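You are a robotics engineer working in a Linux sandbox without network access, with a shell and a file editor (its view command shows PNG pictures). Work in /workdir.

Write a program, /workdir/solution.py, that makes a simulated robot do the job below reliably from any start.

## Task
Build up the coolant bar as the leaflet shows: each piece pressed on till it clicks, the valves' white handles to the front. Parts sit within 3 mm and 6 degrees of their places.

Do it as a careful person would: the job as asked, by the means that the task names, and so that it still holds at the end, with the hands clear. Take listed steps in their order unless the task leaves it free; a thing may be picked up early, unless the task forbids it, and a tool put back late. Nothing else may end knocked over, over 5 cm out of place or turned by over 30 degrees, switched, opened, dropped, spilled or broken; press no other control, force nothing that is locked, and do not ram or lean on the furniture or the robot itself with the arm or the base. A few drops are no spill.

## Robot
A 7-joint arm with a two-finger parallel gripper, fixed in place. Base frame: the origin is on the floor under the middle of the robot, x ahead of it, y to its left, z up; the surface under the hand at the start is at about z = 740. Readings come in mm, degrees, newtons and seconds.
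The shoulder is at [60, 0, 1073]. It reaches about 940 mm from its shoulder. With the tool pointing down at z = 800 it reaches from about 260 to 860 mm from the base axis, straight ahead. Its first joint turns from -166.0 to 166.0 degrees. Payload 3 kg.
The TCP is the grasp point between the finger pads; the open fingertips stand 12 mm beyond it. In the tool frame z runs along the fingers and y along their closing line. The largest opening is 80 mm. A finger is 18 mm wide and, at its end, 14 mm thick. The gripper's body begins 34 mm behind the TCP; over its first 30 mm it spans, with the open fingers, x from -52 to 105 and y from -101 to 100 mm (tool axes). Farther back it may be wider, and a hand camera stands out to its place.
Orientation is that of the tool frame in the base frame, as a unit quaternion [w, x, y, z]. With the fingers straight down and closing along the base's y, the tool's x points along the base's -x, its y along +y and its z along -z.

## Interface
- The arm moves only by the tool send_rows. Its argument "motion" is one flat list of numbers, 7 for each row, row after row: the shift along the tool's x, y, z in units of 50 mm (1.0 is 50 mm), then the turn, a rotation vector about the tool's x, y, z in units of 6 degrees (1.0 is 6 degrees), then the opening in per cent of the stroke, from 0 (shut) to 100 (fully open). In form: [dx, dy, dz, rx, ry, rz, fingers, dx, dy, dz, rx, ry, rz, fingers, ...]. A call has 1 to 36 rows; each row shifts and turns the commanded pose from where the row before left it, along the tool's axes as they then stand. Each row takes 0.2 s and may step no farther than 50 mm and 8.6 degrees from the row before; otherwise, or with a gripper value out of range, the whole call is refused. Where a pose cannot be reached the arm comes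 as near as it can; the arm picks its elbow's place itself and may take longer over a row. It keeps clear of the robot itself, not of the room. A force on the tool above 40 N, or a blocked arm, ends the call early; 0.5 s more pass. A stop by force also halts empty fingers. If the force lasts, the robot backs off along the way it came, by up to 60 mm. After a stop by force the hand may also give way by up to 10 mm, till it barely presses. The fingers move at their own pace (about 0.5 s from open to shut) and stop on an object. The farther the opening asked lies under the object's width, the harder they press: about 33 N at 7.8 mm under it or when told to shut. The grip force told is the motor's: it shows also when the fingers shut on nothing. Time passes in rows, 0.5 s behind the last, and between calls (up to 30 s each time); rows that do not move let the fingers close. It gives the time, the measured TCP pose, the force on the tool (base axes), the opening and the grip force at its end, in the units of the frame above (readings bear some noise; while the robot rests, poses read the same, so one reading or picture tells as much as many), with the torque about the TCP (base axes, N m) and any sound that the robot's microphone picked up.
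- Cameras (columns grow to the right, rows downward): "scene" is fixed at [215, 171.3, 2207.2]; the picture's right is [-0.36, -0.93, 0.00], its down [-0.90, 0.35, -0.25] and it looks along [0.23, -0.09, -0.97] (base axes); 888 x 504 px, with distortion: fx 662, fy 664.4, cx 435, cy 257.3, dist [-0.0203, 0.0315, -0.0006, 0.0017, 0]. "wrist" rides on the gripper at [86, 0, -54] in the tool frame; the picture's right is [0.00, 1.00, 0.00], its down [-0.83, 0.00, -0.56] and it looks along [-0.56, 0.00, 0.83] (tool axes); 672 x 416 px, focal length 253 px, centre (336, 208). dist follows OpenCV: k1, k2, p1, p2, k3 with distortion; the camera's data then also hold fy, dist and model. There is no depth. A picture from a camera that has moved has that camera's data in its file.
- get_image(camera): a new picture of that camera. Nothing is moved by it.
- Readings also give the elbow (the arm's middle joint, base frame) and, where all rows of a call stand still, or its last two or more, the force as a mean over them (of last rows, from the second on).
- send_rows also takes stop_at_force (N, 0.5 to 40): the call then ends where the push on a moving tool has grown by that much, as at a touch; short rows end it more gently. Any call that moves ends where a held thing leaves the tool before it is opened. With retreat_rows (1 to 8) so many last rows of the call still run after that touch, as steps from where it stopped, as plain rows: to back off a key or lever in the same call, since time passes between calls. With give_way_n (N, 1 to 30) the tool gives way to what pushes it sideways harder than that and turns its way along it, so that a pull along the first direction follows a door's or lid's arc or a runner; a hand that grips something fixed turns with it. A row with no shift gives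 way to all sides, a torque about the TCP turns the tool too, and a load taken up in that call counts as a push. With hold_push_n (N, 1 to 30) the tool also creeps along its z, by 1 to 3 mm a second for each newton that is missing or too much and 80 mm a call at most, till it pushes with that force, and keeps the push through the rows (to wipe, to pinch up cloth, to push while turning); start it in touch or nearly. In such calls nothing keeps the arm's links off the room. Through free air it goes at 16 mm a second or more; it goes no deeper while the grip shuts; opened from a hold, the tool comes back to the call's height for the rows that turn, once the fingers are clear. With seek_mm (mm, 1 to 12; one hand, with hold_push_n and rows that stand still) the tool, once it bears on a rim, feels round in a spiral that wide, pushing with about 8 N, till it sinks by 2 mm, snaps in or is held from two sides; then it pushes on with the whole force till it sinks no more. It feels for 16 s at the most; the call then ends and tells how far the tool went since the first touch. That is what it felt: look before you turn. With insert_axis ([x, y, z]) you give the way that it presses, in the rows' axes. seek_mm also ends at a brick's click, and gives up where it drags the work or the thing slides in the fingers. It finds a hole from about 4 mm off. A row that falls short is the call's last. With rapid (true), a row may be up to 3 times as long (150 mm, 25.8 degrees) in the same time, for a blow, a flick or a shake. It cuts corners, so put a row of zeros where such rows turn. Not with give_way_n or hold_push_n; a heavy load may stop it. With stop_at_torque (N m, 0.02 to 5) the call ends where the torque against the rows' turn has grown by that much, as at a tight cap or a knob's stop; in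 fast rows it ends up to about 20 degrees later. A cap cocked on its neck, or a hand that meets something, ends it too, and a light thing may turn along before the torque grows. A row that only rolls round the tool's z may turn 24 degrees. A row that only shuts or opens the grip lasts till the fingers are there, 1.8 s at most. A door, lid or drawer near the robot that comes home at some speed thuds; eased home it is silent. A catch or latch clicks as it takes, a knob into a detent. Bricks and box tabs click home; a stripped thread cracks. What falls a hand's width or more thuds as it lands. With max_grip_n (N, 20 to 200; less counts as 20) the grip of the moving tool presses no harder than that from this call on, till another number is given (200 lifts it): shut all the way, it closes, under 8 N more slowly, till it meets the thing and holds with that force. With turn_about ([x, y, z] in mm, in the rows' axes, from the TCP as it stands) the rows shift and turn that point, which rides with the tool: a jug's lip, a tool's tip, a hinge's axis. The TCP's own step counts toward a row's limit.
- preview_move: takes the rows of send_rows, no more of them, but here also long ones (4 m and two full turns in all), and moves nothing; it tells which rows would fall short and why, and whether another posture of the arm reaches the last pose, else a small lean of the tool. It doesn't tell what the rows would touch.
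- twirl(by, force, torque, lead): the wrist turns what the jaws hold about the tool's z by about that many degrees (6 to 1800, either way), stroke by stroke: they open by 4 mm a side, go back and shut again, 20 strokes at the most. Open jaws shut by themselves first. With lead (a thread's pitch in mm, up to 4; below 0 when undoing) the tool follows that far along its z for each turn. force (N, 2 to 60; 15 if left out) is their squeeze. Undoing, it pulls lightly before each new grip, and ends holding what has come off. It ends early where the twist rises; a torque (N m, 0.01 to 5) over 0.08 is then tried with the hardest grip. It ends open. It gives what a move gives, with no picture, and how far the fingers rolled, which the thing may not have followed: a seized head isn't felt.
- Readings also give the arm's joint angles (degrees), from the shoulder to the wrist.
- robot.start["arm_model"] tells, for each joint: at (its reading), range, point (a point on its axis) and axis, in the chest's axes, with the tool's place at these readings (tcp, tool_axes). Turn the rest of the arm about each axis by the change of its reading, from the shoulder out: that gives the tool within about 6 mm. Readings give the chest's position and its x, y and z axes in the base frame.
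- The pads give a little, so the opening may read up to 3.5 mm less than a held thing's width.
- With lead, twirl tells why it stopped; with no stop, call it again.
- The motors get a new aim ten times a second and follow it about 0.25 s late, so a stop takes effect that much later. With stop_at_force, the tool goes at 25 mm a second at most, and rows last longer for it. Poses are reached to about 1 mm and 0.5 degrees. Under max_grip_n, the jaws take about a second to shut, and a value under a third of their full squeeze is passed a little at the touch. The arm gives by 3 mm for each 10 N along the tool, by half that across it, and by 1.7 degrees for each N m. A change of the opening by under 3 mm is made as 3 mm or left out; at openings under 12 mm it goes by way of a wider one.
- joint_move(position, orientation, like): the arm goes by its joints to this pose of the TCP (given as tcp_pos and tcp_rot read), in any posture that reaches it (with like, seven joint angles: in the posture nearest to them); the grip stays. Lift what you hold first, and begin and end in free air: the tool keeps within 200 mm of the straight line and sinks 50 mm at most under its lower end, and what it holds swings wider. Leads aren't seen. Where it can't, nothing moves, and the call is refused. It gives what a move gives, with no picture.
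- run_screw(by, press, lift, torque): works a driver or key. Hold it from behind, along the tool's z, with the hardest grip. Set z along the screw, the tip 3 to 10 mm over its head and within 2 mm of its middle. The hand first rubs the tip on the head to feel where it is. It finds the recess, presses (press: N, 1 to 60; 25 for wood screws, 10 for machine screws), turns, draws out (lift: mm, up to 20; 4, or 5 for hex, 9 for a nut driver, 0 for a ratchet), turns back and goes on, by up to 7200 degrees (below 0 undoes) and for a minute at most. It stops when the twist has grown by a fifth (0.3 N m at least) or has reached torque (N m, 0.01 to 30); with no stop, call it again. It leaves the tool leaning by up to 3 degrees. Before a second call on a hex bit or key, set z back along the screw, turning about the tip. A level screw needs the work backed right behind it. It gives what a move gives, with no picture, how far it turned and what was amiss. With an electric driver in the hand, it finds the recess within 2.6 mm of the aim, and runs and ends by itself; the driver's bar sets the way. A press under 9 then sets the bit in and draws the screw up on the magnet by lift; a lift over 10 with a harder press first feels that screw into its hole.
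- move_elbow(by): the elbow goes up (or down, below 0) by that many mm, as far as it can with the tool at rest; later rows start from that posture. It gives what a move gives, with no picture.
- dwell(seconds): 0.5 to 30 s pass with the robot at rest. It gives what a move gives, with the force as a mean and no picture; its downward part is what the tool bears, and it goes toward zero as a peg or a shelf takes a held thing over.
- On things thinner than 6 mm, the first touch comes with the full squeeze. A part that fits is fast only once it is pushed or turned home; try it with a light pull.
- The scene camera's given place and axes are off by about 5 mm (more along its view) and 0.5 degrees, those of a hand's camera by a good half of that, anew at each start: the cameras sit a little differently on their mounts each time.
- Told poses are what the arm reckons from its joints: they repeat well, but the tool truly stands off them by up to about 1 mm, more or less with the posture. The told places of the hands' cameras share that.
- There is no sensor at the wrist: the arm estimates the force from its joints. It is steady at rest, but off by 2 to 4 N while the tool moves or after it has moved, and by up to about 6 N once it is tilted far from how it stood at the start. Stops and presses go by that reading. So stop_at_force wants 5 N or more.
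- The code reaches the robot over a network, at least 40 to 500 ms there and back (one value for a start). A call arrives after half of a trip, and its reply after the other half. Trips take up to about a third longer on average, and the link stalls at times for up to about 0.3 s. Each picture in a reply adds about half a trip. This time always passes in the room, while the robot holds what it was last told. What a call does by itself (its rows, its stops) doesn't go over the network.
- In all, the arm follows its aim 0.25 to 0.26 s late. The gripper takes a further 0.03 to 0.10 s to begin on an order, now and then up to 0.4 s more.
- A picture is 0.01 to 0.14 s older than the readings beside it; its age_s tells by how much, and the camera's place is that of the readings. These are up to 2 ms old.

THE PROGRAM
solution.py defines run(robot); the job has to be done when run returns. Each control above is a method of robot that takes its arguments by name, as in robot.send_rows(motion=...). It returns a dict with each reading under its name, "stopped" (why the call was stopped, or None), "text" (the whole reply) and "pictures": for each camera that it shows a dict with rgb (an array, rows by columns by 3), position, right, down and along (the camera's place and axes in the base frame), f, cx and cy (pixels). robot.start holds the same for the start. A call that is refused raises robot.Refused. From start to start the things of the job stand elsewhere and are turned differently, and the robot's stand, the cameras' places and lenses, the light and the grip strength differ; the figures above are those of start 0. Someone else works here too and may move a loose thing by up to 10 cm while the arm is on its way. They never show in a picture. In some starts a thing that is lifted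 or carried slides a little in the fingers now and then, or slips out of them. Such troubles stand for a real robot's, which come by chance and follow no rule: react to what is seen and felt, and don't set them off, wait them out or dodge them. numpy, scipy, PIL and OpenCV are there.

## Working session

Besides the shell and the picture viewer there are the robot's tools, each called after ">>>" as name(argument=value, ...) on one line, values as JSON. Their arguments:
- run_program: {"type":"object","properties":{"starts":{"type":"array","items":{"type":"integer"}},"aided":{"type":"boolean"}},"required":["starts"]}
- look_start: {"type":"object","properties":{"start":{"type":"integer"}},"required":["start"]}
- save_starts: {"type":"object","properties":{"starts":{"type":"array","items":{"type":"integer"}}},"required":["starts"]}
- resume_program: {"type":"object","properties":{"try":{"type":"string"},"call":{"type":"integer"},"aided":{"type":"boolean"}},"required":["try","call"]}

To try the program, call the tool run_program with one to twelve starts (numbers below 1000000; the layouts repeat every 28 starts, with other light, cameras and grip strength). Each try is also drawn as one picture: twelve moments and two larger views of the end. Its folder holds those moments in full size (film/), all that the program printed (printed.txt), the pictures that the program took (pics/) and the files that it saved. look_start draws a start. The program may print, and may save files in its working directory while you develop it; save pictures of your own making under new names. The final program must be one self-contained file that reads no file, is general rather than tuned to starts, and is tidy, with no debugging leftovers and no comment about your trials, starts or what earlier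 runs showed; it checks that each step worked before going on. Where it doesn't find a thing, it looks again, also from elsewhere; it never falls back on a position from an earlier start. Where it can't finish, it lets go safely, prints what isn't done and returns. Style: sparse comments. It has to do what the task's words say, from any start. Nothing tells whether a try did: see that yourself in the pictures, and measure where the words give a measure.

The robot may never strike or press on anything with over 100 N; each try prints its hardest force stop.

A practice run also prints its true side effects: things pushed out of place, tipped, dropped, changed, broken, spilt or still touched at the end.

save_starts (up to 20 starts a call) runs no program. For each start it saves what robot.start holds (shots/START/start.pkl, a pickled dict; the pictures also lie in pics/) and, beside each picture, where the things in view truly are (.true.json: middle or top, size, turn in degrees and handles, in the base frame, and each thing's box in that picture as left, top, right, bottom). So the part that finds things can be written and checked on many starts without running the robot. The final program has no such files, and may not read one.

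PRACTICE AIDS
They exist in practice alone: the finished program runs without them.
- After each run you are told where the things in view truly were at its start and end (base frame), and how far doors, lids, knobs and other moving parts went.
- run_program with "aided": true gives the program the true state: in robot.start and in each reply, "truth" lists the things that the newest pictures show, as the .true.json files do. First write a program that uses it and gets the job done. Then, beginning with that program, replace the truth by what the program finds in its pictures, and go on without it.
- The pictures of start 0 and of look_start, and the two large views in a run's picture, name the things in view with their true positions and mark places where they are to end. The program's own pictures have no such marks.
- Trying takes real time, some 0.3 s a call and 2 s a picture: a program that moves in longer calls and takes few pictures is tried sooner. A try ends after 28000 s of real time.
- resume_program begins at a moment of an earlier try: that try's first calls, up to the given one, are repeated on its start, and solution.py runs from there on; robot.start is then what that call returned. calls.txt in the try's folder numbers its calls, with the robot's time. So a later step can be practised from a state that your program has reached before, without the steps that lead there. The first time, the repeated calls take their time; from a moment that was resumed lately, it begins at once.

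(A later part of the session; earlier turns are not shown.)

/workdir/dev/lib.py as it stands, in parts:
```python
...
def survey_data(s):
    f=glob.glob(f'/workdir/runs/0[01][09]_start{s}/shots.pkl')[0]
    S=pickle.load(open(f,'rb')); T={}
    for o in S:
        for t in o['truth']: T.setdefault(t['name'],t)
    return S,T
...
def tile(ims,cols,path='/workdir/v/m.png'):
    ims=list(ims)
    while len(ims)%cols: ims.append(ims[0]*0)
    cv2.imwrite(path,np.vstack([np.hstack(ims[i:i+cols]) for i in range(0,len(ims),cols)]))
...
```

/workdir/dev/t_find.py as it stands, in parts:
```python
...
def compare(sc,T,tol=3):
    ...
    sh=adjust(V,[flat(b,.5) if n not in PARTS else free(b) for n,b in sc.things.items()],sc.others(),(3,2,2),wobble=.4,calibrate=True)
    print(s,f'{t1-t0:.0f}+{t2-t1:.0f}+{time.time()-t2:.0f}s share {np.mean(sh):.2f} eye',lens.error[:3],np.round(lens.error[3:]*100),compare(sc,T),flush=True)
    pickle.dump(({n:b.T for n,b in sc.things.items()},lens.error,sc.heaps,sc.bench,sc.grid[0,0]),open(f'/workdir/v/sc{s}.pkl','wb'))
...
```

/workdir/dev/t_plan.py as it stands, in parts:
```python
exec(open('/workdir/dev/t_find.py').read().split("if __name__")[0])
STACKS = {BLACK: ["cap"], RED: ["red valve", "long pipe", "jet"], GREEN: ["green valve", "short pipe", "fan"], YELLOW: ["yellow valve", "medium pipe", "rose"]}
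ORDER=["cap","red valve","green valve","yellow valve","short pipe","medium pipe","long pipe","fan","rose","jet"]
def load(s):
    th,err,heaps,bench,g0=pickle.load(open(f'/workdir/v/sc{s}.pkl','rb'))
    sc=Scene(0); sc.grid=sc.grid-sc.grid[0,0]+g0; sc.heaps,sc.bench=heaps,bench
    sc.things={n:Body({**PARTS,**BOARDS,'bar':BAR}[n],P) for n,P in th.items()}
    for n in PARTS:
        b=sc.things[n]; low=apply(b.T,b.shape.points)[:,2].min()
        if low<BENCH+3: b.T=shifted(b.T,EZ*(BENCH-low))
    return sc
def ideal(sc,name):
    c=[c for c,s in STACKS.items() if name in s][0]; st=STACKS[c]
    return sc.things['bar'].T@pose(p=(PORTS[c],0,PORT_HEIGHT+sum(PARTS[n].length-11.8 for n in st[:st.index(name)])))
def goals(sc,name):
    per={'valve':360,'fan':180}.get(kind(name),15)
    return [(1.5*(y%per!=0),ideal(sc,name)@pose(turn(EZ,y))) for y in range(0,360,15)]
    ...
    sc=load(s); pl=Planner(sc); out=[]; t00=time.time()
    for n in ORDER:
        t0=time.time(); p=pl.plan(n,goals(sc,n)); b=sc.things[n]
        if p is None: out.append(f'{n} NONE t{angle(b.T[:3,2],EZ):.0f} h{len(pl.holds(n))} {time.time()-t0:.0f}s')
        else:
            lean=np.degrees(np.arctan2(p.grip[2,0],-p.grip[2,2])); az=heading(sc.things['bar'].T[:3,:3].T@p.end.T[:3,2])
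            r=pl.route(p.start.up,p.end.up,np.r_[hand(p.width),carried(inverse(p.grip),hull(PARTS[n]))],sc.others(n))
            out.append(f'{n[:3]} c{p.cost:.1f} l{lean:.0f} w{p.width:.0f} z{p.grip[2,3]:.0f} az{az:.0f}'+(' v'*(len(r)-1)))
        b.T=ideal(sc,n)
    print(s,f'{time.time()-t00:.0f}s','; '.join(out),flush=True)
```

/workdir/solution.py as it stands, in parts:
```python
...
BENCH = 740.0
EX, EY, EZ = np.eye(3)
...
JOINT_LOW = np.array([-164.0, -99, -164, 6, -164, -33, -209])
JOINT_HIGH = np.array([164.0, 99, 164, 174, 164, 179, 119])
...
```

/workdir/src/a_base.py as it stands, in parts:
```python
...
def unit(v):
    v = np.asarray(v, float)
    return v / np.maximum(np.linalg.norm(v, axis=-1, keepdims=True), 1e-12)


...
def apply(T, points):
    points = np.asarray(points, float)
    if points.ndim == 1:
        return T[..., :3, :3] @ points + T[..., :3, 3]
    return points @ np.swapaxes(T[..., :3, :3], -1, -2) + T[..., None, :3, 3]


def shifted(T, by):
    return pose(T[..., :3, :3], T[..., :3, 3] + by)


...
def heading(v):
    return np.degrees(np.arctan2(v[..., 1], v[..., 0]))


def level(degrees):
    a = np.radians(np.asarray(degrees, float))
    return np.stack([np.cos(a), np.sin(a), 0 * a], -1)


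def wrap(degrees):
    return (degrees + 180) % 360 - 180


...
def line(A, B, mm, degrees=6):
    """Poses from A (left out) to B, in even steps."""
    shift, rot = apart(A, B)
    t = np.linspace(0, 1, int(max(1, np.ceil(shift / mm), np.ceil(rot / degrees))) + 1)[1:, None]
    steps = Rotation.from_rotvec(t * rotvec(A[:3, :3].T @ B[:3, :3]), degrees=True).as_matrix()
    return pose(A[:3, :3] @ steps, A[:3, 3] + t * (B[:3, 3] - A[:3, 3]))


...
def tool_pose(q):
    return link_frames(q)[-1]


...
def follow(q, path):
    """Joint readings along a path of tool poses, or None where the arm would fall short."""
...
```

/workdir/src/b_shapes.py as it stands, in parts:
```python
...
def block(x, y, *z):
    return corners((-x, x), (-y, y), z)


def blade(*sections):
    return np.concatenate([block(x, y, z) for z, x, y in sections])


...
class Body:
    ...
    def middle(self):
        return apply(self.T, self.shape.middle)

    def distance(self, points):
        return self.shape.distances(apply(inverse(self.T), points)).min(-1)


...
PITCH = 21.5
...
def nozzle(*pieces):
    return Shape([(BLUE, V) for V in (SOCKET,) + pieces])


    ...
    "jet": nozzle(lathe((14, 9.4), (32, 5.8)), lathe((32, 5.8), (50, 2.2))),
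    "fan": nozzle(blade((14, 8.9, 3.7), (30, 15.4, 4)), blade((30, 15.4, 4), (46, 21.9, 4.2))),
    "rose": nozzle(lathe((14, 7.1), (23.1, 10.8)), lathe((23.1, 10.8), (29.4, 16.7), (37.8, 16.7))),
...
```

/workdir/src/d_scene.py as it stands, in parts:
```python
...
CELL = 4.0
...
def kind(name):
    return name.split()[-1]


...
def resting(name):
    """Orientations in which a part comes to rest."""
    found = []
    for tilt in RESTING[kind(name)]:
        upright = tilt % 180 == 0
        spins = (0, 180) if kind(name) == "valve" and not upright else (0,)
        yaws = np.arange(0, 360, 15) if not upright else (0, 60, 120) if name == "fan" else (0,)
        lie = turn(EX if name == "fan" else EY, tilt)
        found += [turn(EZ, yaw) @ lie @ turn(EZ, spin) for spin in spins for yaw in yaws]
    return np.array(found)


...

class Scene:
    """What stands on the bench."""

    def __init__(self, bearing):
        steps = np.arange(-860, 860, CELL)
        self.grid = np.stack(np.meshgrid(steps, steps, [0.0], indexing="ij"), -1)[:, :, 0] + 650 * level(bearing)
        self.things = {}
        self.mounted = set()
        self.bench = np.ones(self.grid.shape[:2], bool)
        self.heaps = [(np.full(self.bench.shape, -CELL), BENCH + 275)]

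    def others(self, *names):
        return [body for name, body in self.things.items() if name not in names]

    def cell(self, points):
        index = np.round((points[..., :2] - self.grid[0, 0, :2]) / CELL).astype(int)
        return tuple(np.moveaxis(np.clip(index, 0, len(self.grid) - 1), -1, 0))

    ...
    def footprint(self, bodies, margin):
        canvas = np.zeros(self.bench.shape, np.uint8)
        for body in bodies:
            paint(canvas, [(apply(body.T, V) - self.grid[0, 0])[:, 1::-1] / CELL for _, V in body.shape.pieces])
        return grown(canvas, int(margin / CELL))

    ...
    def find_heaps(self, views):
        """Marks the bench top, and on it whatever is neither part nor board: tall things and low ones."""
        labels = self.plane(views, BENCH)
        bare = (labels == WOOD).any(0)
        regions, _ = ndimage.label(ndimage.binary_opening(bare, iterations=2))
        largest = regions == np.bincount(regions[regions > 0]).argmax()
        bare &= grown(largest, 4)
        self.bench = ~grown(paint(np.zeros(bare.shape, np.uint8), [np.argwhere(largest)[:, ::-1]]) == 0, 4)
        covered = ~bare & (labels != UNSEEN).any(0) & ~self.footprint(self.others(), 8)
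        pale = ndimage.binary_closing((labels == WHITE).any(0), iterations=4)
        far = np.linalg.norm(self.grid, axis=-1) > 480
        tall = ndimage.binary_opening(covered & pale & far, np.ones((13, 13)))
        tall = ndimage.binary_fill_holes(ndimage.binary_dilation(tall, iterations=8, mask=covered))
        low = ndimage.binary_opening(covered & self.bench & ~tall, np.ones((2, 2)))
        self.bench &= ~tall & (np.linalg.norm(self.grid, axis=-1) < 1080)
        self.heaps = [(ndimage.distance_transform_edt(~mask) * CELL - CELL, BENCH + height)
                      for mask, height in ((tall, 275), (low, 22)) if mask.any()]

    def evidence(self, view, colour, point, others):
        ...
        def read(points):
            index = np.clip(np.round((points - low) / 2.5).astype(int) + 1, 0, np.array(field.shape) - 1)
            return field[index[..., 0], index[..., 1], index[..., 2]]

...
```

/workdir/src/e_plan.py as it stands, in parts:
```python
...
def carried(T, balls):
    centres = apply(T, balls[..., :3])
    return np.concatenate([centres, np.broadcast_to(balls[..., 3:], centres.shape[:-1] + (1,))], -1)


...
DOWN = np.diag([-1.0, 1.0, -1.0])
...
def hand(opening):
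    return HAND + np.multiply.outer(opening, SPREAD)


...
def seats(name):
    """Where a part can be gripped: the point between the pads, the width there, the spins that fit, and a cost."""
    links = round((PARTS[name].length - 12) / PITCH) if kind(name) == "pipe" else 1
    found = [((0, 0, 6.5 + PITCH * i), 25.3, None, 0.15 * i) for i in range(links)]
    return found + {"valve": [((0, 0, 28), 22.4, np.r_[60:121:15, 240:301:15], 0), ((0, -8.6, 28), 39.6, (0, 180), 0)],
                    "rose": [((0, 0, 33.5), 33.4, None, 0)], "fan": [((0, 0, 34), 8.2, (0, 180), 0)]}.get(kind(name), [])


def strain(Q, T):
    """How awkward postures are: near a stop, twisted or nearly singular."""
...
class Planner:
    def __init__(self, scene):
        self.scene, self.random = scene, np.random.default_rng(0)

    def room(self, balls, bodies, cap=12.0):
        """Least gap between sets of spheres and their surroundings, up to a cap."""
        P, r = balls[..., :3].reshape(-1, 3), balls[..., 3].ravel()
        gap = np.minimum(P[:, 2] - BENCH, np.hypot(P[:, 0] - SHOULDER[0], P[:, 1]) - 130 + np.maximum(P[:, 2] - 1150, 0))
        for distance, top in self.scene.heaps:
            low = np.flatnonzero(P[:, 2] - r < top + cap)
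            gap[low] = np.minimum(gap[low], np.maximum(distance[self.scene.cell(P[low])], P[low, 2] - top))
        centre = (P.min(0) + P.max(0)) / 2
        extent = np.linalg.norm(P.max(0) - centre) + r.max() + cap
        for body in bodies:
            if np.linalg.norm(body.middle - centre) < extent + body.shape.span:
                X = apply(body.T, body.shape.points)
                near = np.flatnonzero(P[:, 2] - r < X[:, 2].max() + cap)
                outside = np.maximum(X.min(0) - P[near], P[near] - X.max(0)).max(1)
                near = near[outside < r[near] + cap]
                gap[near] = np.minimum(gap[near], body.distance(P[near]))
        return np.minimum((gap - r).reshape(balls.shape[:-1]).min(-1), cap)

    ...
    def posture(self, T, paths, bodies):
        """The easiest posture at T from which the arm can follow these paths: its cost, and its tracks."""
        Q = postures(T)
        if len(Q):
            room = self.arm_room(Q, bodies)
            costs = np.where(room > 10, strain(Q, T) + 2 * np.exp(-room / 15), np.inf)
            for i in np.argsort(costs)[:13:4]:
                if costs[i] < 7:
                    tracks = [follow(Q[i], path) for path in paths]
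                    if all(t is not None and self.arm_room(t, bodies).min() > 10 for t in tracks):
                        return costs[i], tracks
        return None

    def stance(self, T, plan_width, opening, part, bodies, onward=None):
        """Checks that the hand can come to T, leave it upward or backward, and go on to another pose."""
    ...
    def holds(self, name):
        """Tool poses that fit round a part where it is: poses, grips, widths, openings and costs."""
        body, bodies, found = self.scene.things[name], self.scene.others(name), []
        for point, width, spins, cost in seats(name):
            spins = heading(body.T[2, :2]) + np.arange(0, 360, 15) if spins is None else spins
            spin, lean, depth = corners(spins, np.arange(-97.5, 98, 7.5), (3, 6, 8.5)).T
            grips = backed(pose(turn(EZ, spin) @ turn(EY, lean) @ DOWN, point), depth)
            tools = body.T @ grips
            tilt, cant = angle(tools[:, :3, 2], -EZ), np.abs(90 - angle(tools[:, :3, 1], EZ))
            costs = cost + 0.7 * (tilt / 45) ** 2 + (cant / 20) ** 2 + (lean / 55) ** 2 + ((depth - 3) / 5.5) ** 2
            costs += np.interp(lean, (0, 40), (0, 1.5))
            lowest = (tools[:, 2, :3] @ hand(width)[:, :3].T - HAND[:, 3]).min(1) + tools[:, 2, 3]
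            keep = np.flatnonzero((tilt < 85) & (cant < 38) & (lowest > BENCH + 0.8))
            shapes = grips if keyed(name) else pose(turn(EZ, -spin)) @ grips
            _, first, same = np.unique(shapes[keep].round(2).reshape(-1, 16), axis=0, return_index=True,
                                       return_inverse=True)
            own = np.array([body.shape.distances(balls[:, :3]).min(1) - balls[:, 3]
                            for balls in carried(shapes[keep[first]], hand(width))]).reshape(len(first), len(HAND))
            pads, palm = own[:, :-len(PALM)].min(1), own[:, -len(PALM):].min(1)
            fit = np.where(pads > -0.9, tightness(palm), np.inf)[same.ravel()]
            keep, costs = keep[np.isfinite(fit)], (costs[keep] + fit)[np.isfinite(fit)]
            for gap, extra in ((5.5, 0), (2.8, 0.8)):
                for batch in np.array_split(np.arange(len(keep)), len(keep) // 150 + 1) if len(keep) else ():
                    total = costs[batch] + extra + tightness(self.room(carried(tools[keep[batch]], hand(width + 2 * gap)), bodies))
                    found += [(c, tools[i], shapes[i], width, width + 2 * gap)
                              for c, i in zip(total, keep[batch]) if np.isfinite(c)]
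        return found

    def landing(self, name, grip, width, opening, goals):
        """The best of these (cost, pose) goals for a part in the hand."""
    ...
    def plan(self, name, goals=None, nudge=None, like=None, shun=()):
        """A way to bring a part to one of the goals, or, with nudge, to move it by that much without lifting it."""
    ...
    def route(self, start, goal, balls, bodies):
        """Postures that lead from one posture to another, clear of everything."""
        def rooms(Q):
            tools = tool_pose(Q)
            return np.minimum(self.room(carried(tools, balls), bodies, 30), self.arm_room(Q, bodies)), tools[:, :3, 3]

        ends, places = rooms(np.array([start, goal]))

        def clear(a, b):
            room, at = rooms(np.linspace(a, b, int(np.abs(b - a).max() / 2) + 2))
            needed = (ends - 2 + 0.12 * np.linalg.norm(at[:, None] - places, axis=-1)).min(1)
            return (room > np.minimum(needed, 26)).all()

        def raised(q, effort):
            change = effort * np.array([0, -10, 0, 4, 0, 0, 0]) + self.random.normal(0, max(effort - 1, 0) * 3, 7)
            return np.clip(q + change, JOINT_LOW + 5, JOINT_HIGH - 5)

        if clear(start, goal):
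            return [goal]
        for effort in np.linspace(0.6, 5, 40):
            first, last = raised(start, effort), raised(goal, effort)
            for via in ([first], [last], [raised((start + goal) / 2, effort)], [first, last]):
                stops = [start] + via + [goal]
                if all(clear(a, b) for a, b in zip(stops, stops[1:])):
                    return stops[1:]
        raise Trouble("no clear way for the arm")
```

```bash
cd /workdir; cat > dev/t_why.py <<'E'
exec(open("/workdir/dev/t_plan.py").read().split("\nif __name__")[0])
for a in sys.argv[1:]:
    s,name=a.split(':'); name=name.replace('_',' '); sc=load(int(s)); pl=Planner(sc)
    for n in ORDER[:ORDER.index(name)]: sc.things[n].T=ideal(sc,n)
    b=sc.things[name]; print(a,'axis az rel radial',round(wrap(heading(b.T[:3,2])-heading(b.middle))),'r',round(np.hypot(*b.middle[:2])))
    H=sorted(pl.holds(name),key=lambda h:h[0]); seen={}
    for c,T,G,w,o in H:
        lean=round(np.degrees(np.arctan2(G[2,0],-G[2,2]))); k=(lean,round(w))
        if seen.get(k,[0])[0]>=1 and len(seen[k])>1 or seen.get(k,[0])[0]>=4: continue
        seen.setdefault(k,[0])[0]+=1
        st=pl.stance(T,w,o,b,sc.others(name))
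        if st: 
            e=pl.landing(name,G,w,o,goals(sc,name)); P=np.array([T for _,T in goals(sc,name)])@G
            seen[k]+= [f'c{c:.1f}+{st.cost:.1f}',e and f'{e.cost:.1f}', 'free',int((pl.room(carried(P,hand(o)),sc.others(name))>1.3).sum())]
    print('  ',len(H),'; '.join(f'{k}:'+' '.join(map(str,v[1:])) for k,v in sorted(seen.items())))
E
OMP_NUM_THREADS=1 timeout 550 python3 dev/t_why.py 0:short_pipe 0:fan 0:jet 0:green_valve
```

```text
0:short_pipe axis az rel radial -124 r 883
   66 (-98, 25):; (-90, 25):; (-82, 25):; (82, 25):; (90, 25):; (98, 25):
0:fan axis az rel radial 46 r 659
   0 
0:jet axis az rel radial 77 r 730
   0 
0:green_valve axis az rel radial -36 r 541
   80 (-98, 25):; (-90, 25):; (-82, 25):c2.9+0.4 None free 0; (-75, 25):c2.7+0.4 None free 0; (-68, 25):c2.6+0.5 None free 0; (-60, 25):c2.6+0.7 None free 0; (-53, 25):c2.7+1.0 2.4 free 7; (-45, 25):c3.1+0.9 2.0 free 11; (68, 25):c4.1+0.6 3.9 free 3; (75, 25):c4.2+0.4 3.8 free 3; (82, 25):c4.4+0.4 3.9 free 3; (90, 25):; (98, 25):
```

```bash
cd /workdir; cat > dev/t_map.py <<'E'
exec(open("/workdir/dev/t_plan.py").read().split("\nif __name__")[0])
ims=[]
for s in map(int,sys.argv[1:]):
    sc=load(s); m=np.zeros(sc.bench.shape+(3,),np.uint8); m[sc.bench]=(90,130,170)
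    for d,h in sc.heaps: m[d<0]=(255,255,255) if h>900 else (0,0,255)
    m[sc.footprint([sc.things[n] for n in sc.things if n not in PARTS],0)]=(160,160,160)
    m[sc.footprint([sc.things[n] for n in PARTS],0)]=(0,200,0)
    B=sc.things['bar'].T; u,v=np.meshgrid(np.arange(-620,620,2.),np.arange(400,-330,-2.))
    ims.append(m[sc.cell(apply(B,np.stack([u,v,0*u],-1)))]); cv2.putText(ims[-1],str(s),(5,20),0,.7,(0,255,255),2)
tile(ims,3)
E
OMP_NUM_THREADS=1 python3 dev/t_map.py 0 1 2 3 4 5 6 7 8 9 10 11 12 14 17
```

```text
(no output)
```

View /workdir/v/m.png

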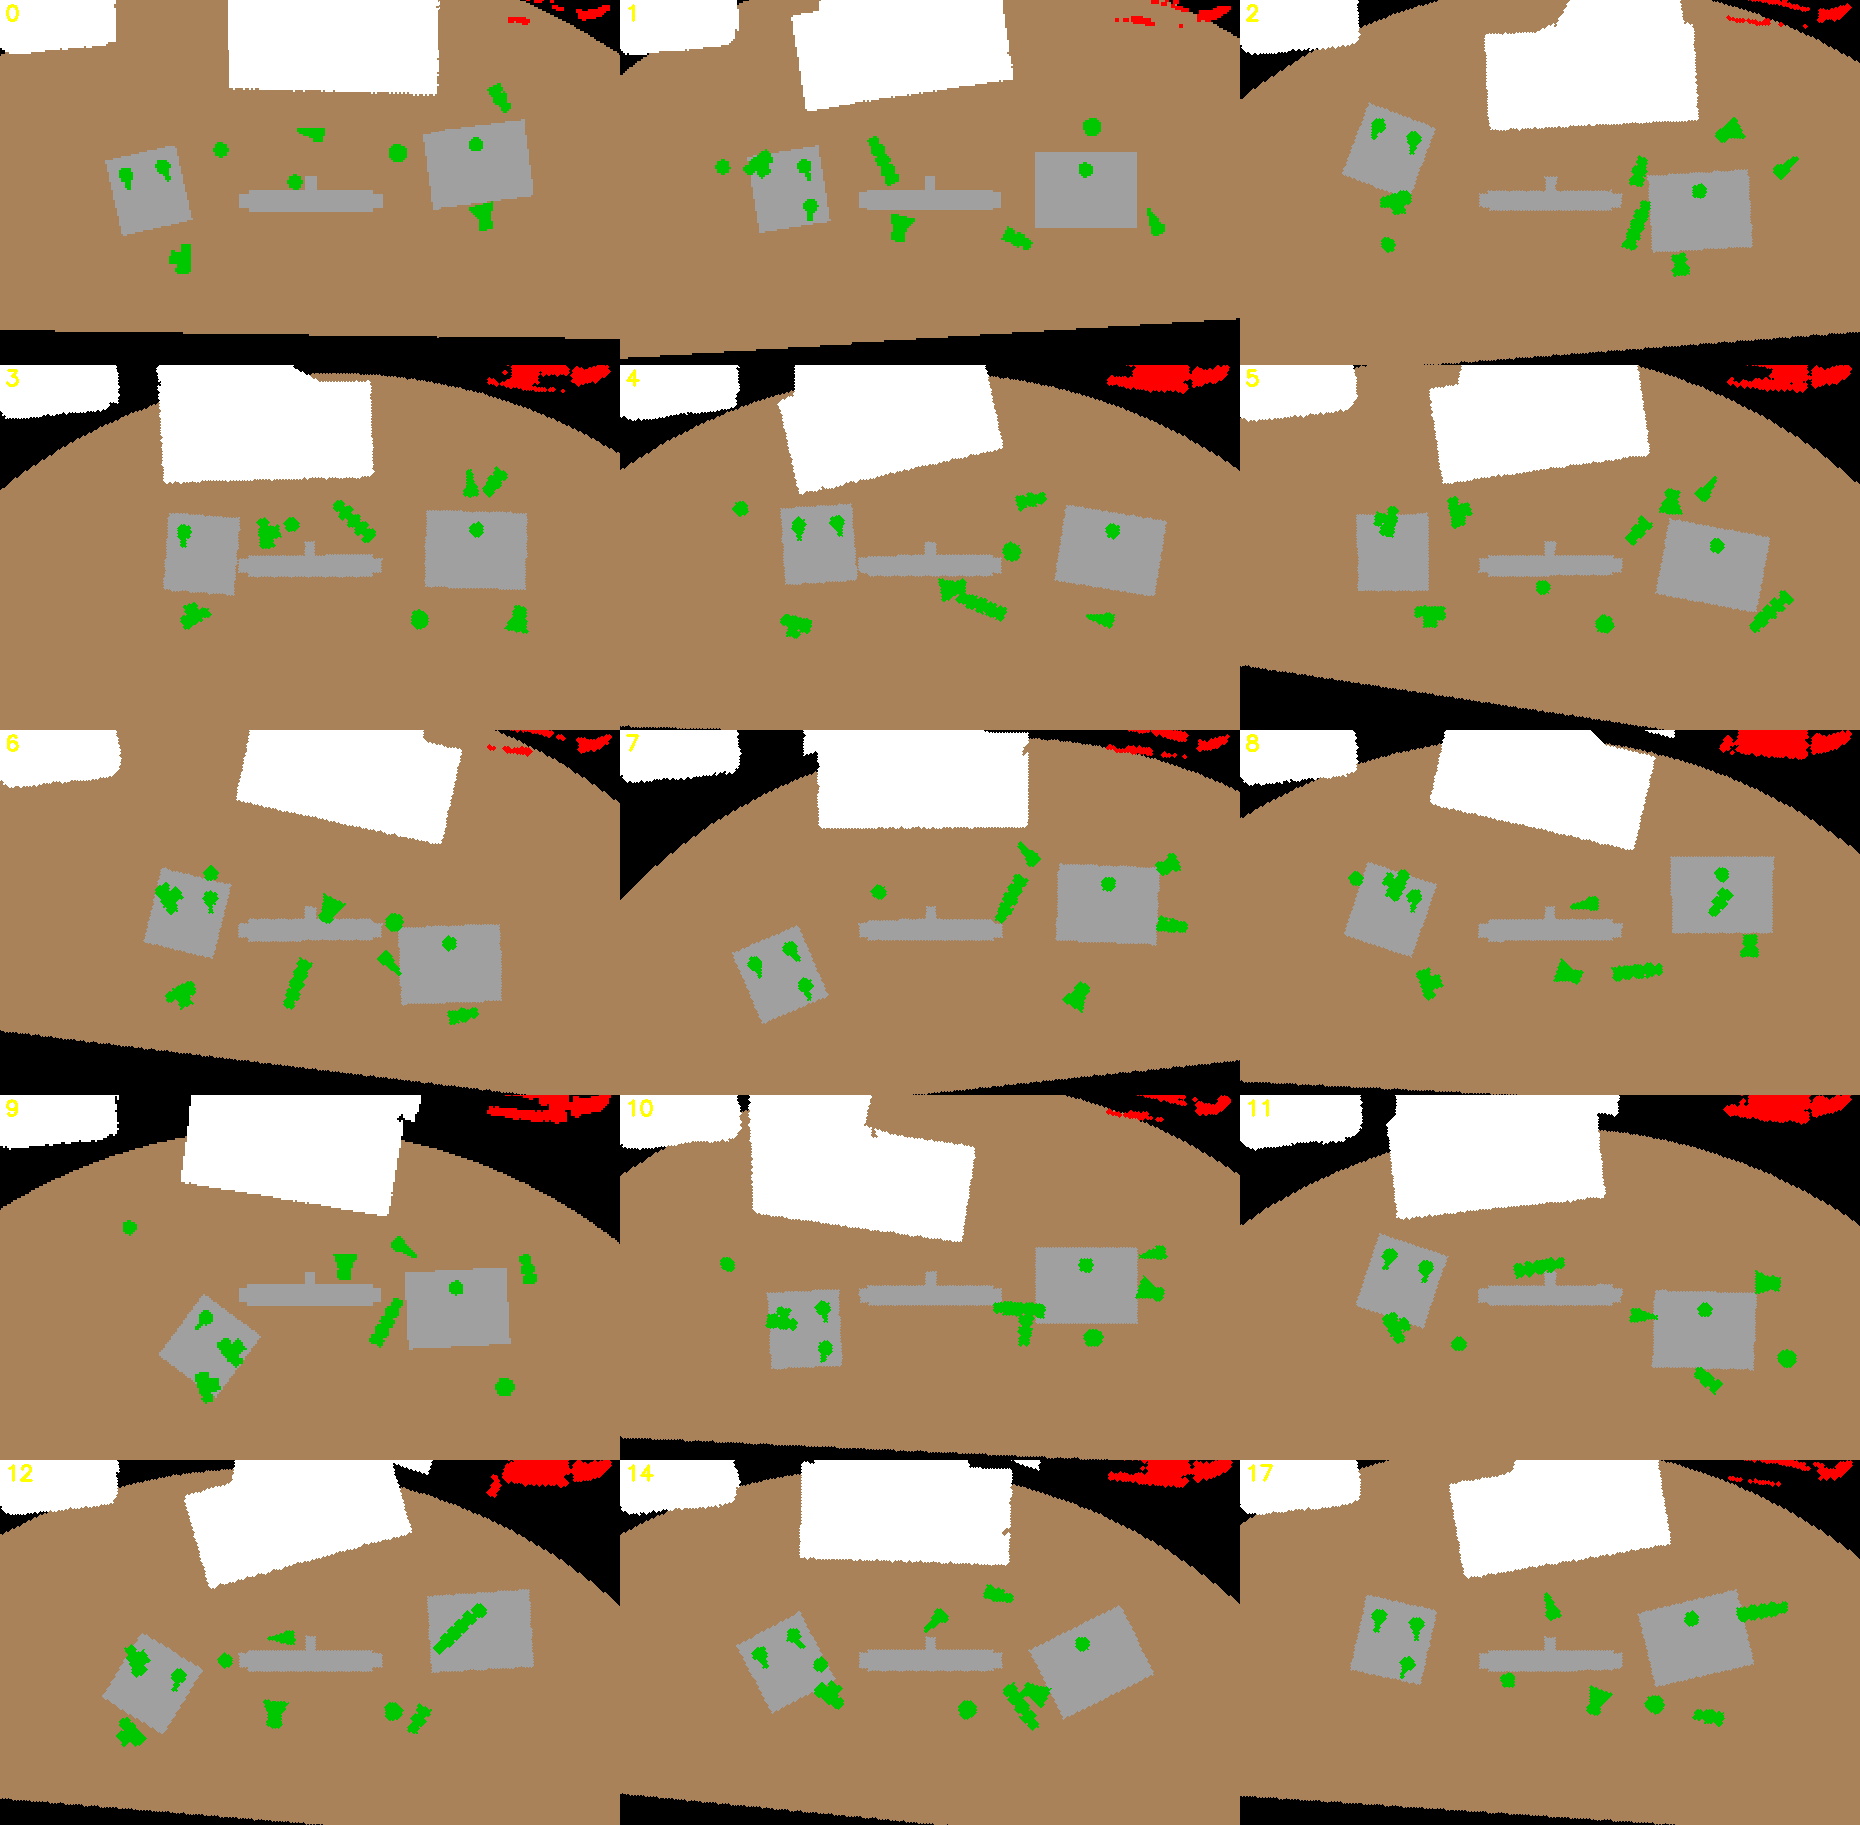

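```bash
cd /workdir; cat > /tmp/a.py <<'E'
exec(open("/workdir/dev/t_plan.py").read().split("\nif __name__")[0])
for s in SURVEYED:
    S,T=survey_data(s); t=[t for n,t in T.items() if 'leaf' in n][0]; sc=load(s)
    f=level(t['yaw']); 
    d=sc.heaps[0][0]; out=[]
    for dirn in (level(t['yaw']+k) for k in (0,90,180,270)):
        r=np.arange(0,400,2.); v=d[sc.cell(np.array(t['centre'])+r[:,None]*dirn)]; out.append(int(r[np.argmax(v>=0)]))
    print(s,{k:v for k,v in t.items() if k in('size','tilt','yaw')},out)
S,T=survey_data(0); print([t for n,t in T.items() if 'cool' in n])
tile([S[i]['pictures']['wrist']['rgb'][::-1,::-1,::-1] for i in (1,2,3,4)],2)
E
python3 /tmp/a.py
```

```text
0 {'size': [420.0, 193.0, 265.0], 'yaw': -92.0, 'tilt': 0} [212, 0, 210, 96]
1 {'size': [420.0, 193.0, 265.0], 'yaw': -81.0, 'tilt': 0} [210, 0, 212, 96]
2 {'size': [420.0, 193.0, 265.0], 'yaw': -42.0, 'tilt': 0} [210, 210, 212, 96]
3 {'size': [420.0, 193.0, 265.0], 'yaw': -43.0, 'tilt': 0} [206, 0, 212, 92]
4 {'size': [420.0, 193.0, 265.0], 'yaw': -32.0, 'tilt': 0} [210, 0, 210, 96]
5 {'size': [420.0, 193.0, 265.0], 'yaw': -37.0, 'tilt': 0} [210, 0, 210, 94]
6 {'size': [420.0, 193.0, 265.0], 'yaw': -147.0, 'tilt': 0} [214, 0, 212, 96]
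7 {'size': [420.0, 193.0, 265.0], 'yaw': -45.0, 'tilt': 0} [210, 0, 214, 90]
8 {'size': [420.0, 193.0, 265.0], 'yaw': -58.0, 'tilt': 0} [212, 0, 210, 96]
9 {'size': [420.0, 193.0, 265.0], 'yaw': -100.0, 'tilt': 0} [208, 0, 216, 98]
10 {'size': [420.0, 193.0, 265.0], 'yaw': -53.0, 'tilt': 0} [210, 94, 230, 94]
11 {'size': [420.0, 193.0, 265.0], 'yaw': -39.0, 'tilt': 0} [210, 0, 212, 92]
12 {'size': [420.0, 193.0, 265.0], 'yaw': -30.0, 'tilt': 0} [214, 0, 208, 94]
14 {'size': [420.0, 193.0, 265.0], 'yaw': -47.0, 'tilt': 0} [210, 0, 210, 96]
17 {'size': [420.0, 193.0, 265.0], 'yaw': -36.0, 'tilt': 0} [214, 0, 210, 94]
[{'name': 'coolant can', 'centre': [945.0, 500.0, 874.0], 'size': [240.0, 125.0, 269.0], 'yaw': -84.0, 'tilt': 0, 'foot_top_z': [740.0, 1009.0], 'handles': [[949.0, 462.0, 997.0]]}]
```

View /workdir/v/m.png

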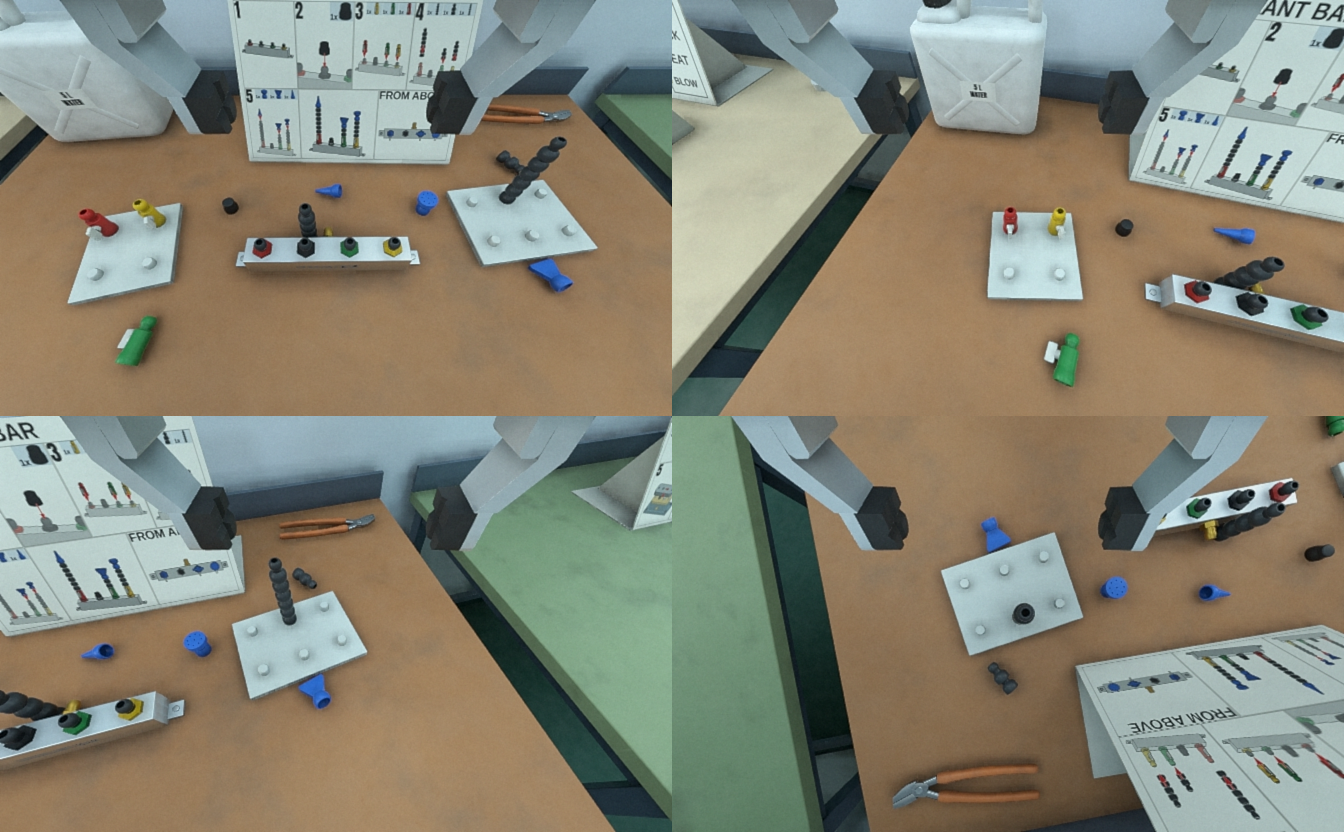

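```bash
cd /workdir; python3 - <<'E'
def sub(f,*pairs):
    s=open(f).read()
    for a,b in pairs:
        assert a in s,(f,a)
        s=s.replace(a,b)
    open(f,'w').write(s)
sub('src/b_shapes.py',
('''def blade(*sections):
    return np.concatenate([block(x, y, z) for z, x, y in sections])
''','''def blade(foot, tip, count=4):
    """Slices of a tapered blade, from its (half width, half thickness, height) at both ends."""
    sections = [block(*section) for section in np.linspace(foot, tip, count + 1)]
    return [np.r_[a, b] for a, b in zip(sections, sections[1:])]
'''),
('nozzle(blade((14, 8.9, 3.7), (30, 15.4, 4)), blade((30, 15.4, 4), (46, 21.9, 4.2)))','nozzle(*blade((8.9, 4, 14), (21.6, 3.5, 46)))'))
sub('src/d_scene.py',
('spins = (0, 180) if kind(name) == "valve" and not upright else (0,)','spins = (17, 163) if kind(name) == "valve" and not upright else (0,)'),
('[(np.full(self.bench.shape, -CELL), BENCH + 275)]','[heap(self.bench, 275)]'),
('''        self.heaps = [(ndimage.distance_transform_edt(~mask) * CELL - CELL, BENCH + height)
                      for mask, height in ((tall, 275), (low, 22)) if mask.any()]
''','''        self.heaps = []
        regions, count = ndimage.label(tall)
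        for region in (regions == i + 1 for i in range(count)):
            face = leaflet_face(self.grid[region])
            if face is not None:
                self.heaps.append(heap(region, 275, face))
                tall &= ~region
        self.heaps += [heap(mask, height) for mask, height in ((tall, 275), (low, 22)) if mask.any()]
'''),
('''class Scene:''','''def heap(mask, height, face=None):
    """An obstacle over some cells: their distance map, its top, and a plane that it stays behind."""
    return ndimage.distance_transform_edt(~mask) * CELL - CELL, BENCH + height, face


def leaflet_face(spots):
    """The plane of the leaning leaflet, if these cells end toward the robot in an edge as long as its foot."""
    rim = cv2.approxPolyDP(cv2.convexHull(spots[:, :2].astype(np.float32)), 10, True)[:, 0]
    for a, b in zip(rim, np.roll(rim, 1, 0)):
        normal = level(heading(b - a) + 90)
        normal *= -np.sign(normal[:2] @ a)
        edge = (spots @ normal).max()
        if 370 < np.linalg.norm(b - a) < 460 and normal[:2] @ unit(a + b) < -0.8 and edge < normal[:2] @ a + 20:
            return np.r_[normal + 0.42 * EZ, -edge - 6 - 0.42 * BENCH] / np.hypot(1, 0.42)
    return None


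class Scene:'''))
sub('src/e_plan.py',
('''        for distance, top in self.scene.heaps:
            low = np.flatnonzero(P[:, 2] - r < top + cap)
            gap[low] = np.minimum(gap[low], np.maximum(distance[self.scene.cell(P[low])], P[low, 2] - top))
''','''        for distance, top, face in self.scene.heaps:
            low = np.flatnonzero(P[:, 2] - r < top + cap)
            away = np.maximum(distance[self.scene.cell(P[low])], P[low, 2] - top)
            gap[low] = np.minimum(gap[low], away if face is None else np.maximum(away, P[low] @ face[:3] + face[3]))
'''),
('''    return found + {"valve": [((0, 0, 28), 22.4, np.r_[60:121:15, 240:301:15], 0), ((0, -8.6, 28), 39.6, (0, 180), 0)],
                    "rose": [((0, 0, 33.5), 33.4, None, 0)], "fan": [((0, 0, 34), 8.2, (0, 180), 0)]}.get(kind(name), [])
''','''    return found + {"valve": [(28, 22.4, np.r_[60:121:15, 240:301:15], 0)], "rose": [(33.5, 33.4, None, 0)],
                    "fan": [(34, 7.6, (0, 180), 0)]}.get(kind(name), [])
'''),
('((0, 0, 6.5 + PITCH * i), 25.3, None, 0.15 * i)','(6.5 + PITCH * i, 25.3, None, 0.15 * i)'),
('the point between the pads, the width there','the height on its axis, the width there'),
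('for point, width, spins, cost in seats','for height, width, spins, cost in seats'),
('@ DOWN, point), depth)','@ DOWN, height * EZ), depth)'),
('''    def __init__(self, scene):
        self.scene, self.random = scene, np.random.default_rng(0)
''','''    def __init__(self, scene, arm):
        self.scene, self.arm, self.random = scene, arm, np.random.default_rng(0)
'''),
('''            costs = np.where(room > 10, strain(Q, T) + 2 * np.exp(-room / 15), np.inf)
''','''            costs = strain(Q, T) + 2 * np.exp(-room.clip(0) / 15) + 0.1 * (((Q - self.arm.q) / 100) ** 2).sum(1)
            costs[room < 10] = np.inf
'''),
('''            change = effort * np.array([0, -10, 0, 4, 0, 0, 0]) + self.random.normal(0, max(effort - 1, 0) * 3, 7)
            return np.clip(q + change, JOINT_LOW + 5, JOINT_HIGH - 5)
''','''            T = tool_pose(q)
            rise = 55 * EZ - self.random.uniform(0, 45) * level(heading(T[:3, 3]) + self.random.normal(0, 50))
            track = follow(q, line(T, shifted(T, effort * rise), 40))
            if track is not None:
                return track[-1]
            change = effort * (np.array([0, -9, 0, 4, 0, 0, 0]) + self.random.normal(0, 2, 7))
            return np.clip(q + change, JOINT_LOW + 5, JOINT_HIGH - 5)
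'''),
('''        for effort in np.linspace(0.6, 5, 40):
            first, last = raised(start, effort), raised(goal, effort)
            for via in ([first], [last], [raised((start + goal) / 2, effort)], [first, last]):
                stops = [start] + via + [goal]
                if all(clear(a, b) for a, b in zip(stops, stops[1:])):
                    return stops[1:]
''','''        firsts, lasts = [[start]], [[goal]]
        for effort in np.minimum(np.arange(1, 20, 0.5), 5):
            for mine, theirs in ((firsts, lasts), (lasts, firsts)):
                branch = mine[self.random.integers(len(mine)) if effort > 3 else 0]
                via = raised(branch[-1], effort * self.random.uniform(0.5, 1.2))
                if clear(branch[-1], via):
                    mine.append(branch + [via])
                    for other in theirs[:1] + theirs[1:][-2:]:
                        if clear(via, other[-1]):
                            stops = mine[-1] + other[::-1]
                            return (stops if mine is firsts else stops[::-1])[1:]
'''))
sub('dev/t_plan.py',("pl=Planner(sc)","pl=Planner(sc,FakeArm)"),("def load(s)","class FakeArm: q=np.array([0,0,0,110,0,70,-45.])\ndef load(s)"),
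("    for n in ORDER:\n        t0=time.time(); p=pl.plan(n,goals(sc,n)); b=sc.things[n]\n","""    todo=list(ORDER)
    while todo:
        t0=time.time()
        for n in [m for m in todo if STAGE[m]==STAGE[todo[0]]]:
            p=pl.plan(n,goals(sc,n))
            if p: break
        todo.remove(n); b=sc.things[n]
"""),("def ideal(","STAGE=dict(zip(ORDER,[0,1,1,1,2,2,2,3,3,3]))\ndef ideal("),
("            r=pl.route(","            try: r=pl.route("),("sc.others(n))\n            out","sc.others(n))\n            except Trouble: r='NOROUTE'\n            out"))
sub('dev/t_why.py',("Planner(sc)","Planner(sc,FakeArm)"))
sub('dev/t_map.py',("for d,h in sc.heaps: m[d<0]=(255,255,255) if h>900","for d,h,f in sc.heaps: m[d<0]=(255,0,0) if f is not None else (255,255,255) if h>900"))
sub('dev/t_find.py',("for d,h in sc.heaps","for d,h,_ in sc.heaps"),("compare(sc,T),flush","compare(sc,T),[f is not None for _,_,f in sc.heaps],flush"))
open('dev/sub.py','w').write('''def sub(f,*pairs):
    s=open(f).read()
    for a,b in pairs:
        assert a in s,(f,a)
        s=s.replace(a,b)
    open(f,'w').write(s)
''')
E
export OMP_NUM_THREADS=1
(python3 dev/t_find.py 0 1 2 3 4 5 6 7 > v/a.txt 2>&1; python3 dev/t_plan.py 0 1 2 3 4 5 6 7 > v/c.txt 2>&1) & (python3 dev/t_find.py 8 9 10 11 12 14 17 > v/b.txt 2>&1; python3 dev/t_plan.py 8 9 10 11 12 14 17 > v/d.txt 2>&1) & wait; cat v/a.txt v/b.txt | sed 's/eye.*sd \[[^]]*\]//' | cut -c1-200; cat v/c.txt v/d.txt
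```

```text
0 2+11+1s share 0.90   [False, False]
1 1+13+1s share 0.88  valve board [1.5 2.2 1.7] t0 y0 [False, False]
2 1+10+1s share 0.89   [False, False]
3 2+14+1s share 0.93   [True, False, False]
4 1+18+1s share 0.88  cap [ 0.3 -1.  -3.1] t172 y0 [True, False, False]
5 2+17+1s share 0.91  fan [ 1.  -1.   0.9] t-6 y0 [False, False]
6 2+21+1s share 0.87   [False, False]
7 2+16+1s share 0.90   [True, False, False]
8 1+14+1s share 0.90   [False, False]
9 1+11+1s share 0.87   [False, False]
10 1+13+1s share 0.87  fan [ 1.  -0.   1.4] t-6 y0 [False, False]
11 1+14+1s share 0.89  fan [-1.2  0.3  1.8] t-7 y0 [True, False, False]
12 1+15+1s share 0.89  red valve [14.8 -4.4 -1.9] t2 y0 [False, False]
14 1+19+1s share 0.90   [True, False, False]
17 2+15+1s share 0.91   [False, False]
0 49s cap c3.1 l0 w25 z15 az180 v v v v v v; red c1.3 l0 w22 z31 az179 v; gre c6.3 l-53 w25 z10 az-162 v v; yel c1.4 l0 w22 z31 az180 v v v v v v; med c2.2 l-7 w25 z74 az-150 v v v v v v; lon c2.2 l0 w25 z117 az179 v v v; sho c7.4 l-53 w25 z32 az90 v v v v; fan c8.7 l-98 w25 z5 az109 v v v v v v; ros c2.4 l-7 w33 z36 az-165 v; jet NONE t104 h0 0s
1 45s cap c3.2 l0 w25 z15 az2 v; gre c1.7 l0 w22 z31 az2 v v v v v v; yel c1.9 l0 w22 z31 az2 v v v v v v; red valve NONE t94 h132 5s; sho c4.2 l-68 w25 z30 az-150 v v v v v v; med c4.5 l-82 w25 z29 az150 v v v v v v; lon c2.0 l0 w25 z117 az2 v; ros c1.5 l0 w33 z36 az2; jet c4.9 l-60 w25 z9 az-150 v v; fan NONE t104 h0 0s
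2 42s cap c2.9 l0 w25 z15 az10 v; red c10.3 l-30 w22 z35 az135 v v; gre c12.2 l82 w25 z7 az83 v v; yel c2.0 l-7 w22 z31 az120 v v; sho c10.0 l-90 w25 z28 az75 v v; med c8.9 l90 w25 z7 az120 v v v v v v; lon c2.0 l0 w25 z117 az17 v v; fan c11.2 l-98 w25 z5 az104 v v v v v; ros c3.6 l-60 w33 z35 az180 v v v; jet c7.4 l-98 w25 z6 az75 v v v v v v
3 32s cap c3.2 l0 w25 z15 az-176 v; red c2.2 l-15 w22 z31 az60; gre c6.9 l-53 w25 z10 az-163 v v; yellow valve NONE t92 h18 2s; med c5.0 l-82 w25 z72 az165 v v; lon c2.1 l0 w25 z117 az-176; sho c6.8 l-60 w25 z31 az75 v v; fan c7.3 l-90 w25 z7 az88 v v v v v v; ros c1.1 l0 w33 z36 az-144 v; jet NONE t106 h70 1s
4 23s cap NONE t172 h0 0s; red c1.7 l-7 w22 z31 az75 v; gre c7.1 l-53 w25 z12 az167 v v; yel c1.6 l0 w22 z31 az0 v v; sho c8.6 l90 w25 z7 az75 v; med c4.5 l-90 w25 z28 az150 v; lon c2.6 l0 w25 z117 az-16; jet c4.8 l-75 w25 z8 az165 v v; rose NONE t177 h0 0s; fan NONE t102 h0 0s
5 25s cap c3.4 l0 w25 z15 az-163 v; gre c6.8 l-53 w25 z12 az-179 v v; yellow valve NONE t92 h14 2s; red valve NONE t93 h0 1s; sho c4.4 l-75 w25 z30 az135 v v; med c4.1 l-68 w25 z30 az150 v; lon c2.1 l0 w25 z117 az-163 v; fan c7.4 l-60 w25 z10 az97 v v v v v v; ros c1.4 l0 w33 z36 az-163 v v v v v v; jet NONE t107 h68 1s
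6 38s cap c3.0 l0 w25 z15 az-140 v; gre c7.7 l-53 w25 z12 az106 v v v v v v; yel c1.0 l0 w22 z31 az-140 v v; red valve NONE t92 h6 1s; sho c6.4 l-60 w25 z10 az165 v v; med c5.3 l-68 w25 z30 az120 v v v v v v; lon c2.2 l0 w25 z117 az-159 v v; ros c1.7 l-15 w33 z36 az165 v v v v v v; jet c7.5 l-68 w25 z9 az-165 v v v v v v; fan NONE t103 h0 0s
7 17s cap c3.9 l0 w25 z15 az-171; red c1.9 l-7 w22 z31 az75 v; gre c1.3 l0 w22 z31 az-176 v; yel c1.4 l0 w22 z31 az-176 v v; sho c4.2 l-68 w25 z30 az-165 v v; med c4.5 l-68 w25 z30 az165 v v; lon c2.2 l0 w25 z117 az-176 v; fan c6.8 l-90 w25 z7 az88 v; ros c6.5 l-98 w25 z6 az180 v v; jet NONE t105 h15 1s
8 24s cap NONE t1 h10 0s; gre c6.9 l-53 w25 z12 az-164 v v; yel c2.2 l-15 w22 z34 az120 v; red valve NONE t95 h6 1s; sho c6.3 l53 w25 z10 az45 v v; med c4.2 l-68 w25 z9 az135 v v; lon c2.7 l-15 w25 z117 az30 v v; ros c3.1 l-30 w33 z36 az120 v v; jet NONE t105 h0 1s; fan NONE t103 h0 0s
9 20s cap NONE t5 h100 1s; red c0.9 l0 w22 z31 az-175; gre c10.8 l75 w25 z9 az117 v v; yellow valve NONE t94 h0 1s; med c7.1 l90 w25 z6 az120 v; lon c2.3 l0 w25 z117 az-175 v v; short pipe NONE t90 h156 2s; jet c6.5 l-68 w25 z9 az165 v v; rose NONE t175 h0 0s; fan NONE t105 h0 0s
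10 38s cap c4.2 l-7 w25 z15 az90 v v v; gre c1.0 l0 w22 z31 az3 v v v v v v; yel c0.9 l0 w22 z31 az3 v v v; red valve NONE t92 h46 3s; sho c4.9 l-68 w25 z30 az150 v v v v v v; med c4.3 l-82 w25 z29 az150 v; lon c2.1 l0 w25 z117 az3 v v v; fan c6.8 l-98 w25 z6 az83 v v v; ros c1.1 l0 w33 z36 az3 v v; jet c5.6 l-75 w25 z8 az165 v v v v v v
11 30s cap c2.9 l0 w25 z15 az-65 v; red c4.4 l-22 w22 z36 az120 v v; gre c10.6 l75 w25 z8 az114 v v; yel c1.8 l-7 w22 z31 az120 v; sho c5.6 l-68 w25 z9 az60 v v; lon c2.2 l0 w25 z117 az-65 v v; medium pipe NONE t90 h0 2s; fan c7.6 l-53 w25 z10 az84 v v; jet c4.2 l-60 w25 z10 az165 v v; rose NONE t175 h0 0s
12 30s cap c2.9 l0 w25 z15 az170 v; red c10.3 l82 w25 z7 az76 v v; gre c9.0 l68 w25 z9 az106 v; yel c1.2 l0 w22 z31 az170 v v; sho c7.5 l90 w25 z7 az90 v v; med c4.8 l-53 w25 z55 az180 v; lon c2.8 l-22 w25 z117 az150; fan c7.5 l-98 w25 z6 az89 v v v; ros c1.0 l0 w33 z36 az170 v v; jet NONE t102 h0 0s
14 32s cap c3.1 l0 w25 z15 az-87 v; red c1.0 l0 w22 z31 az-54 v; gre c8.5 l-53 w25 z10 az171 v v; yel c1.2 l0 w22 z31 az-54 v v; med c5.6 l-45 w25 z77 az120 v v; lon c2.2 l0 w25 z117 az-54 v v; short pipe NONE t90 h20 1s; fan c7.1 l-60 w25 z10 az72 v v; ros c1.1 l0 w33 z37 az-87 v v v v v v; jet NONE t105 h0 0s
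17 27s cap c3.0 l0 w25 z15 az-147 v; red c1.6 l0 w22 z31 az-147 v; gre c1.0 l0 w22 z31 az-147 v; yel c1.2 l0 w22 z31 az-147 v v; sho c4.1 l-68 w25 z30 az150 v v; med c8.5 l-98 w25 z48 az120 v v; lon c2.1 l0 w25 z117 az-85; fan c9.0 l-98 w25 z5 az108 v v v v v v; ros c1.2 l0 w33 z36 az-147 v v; jet NONE t105 h0 0s
```

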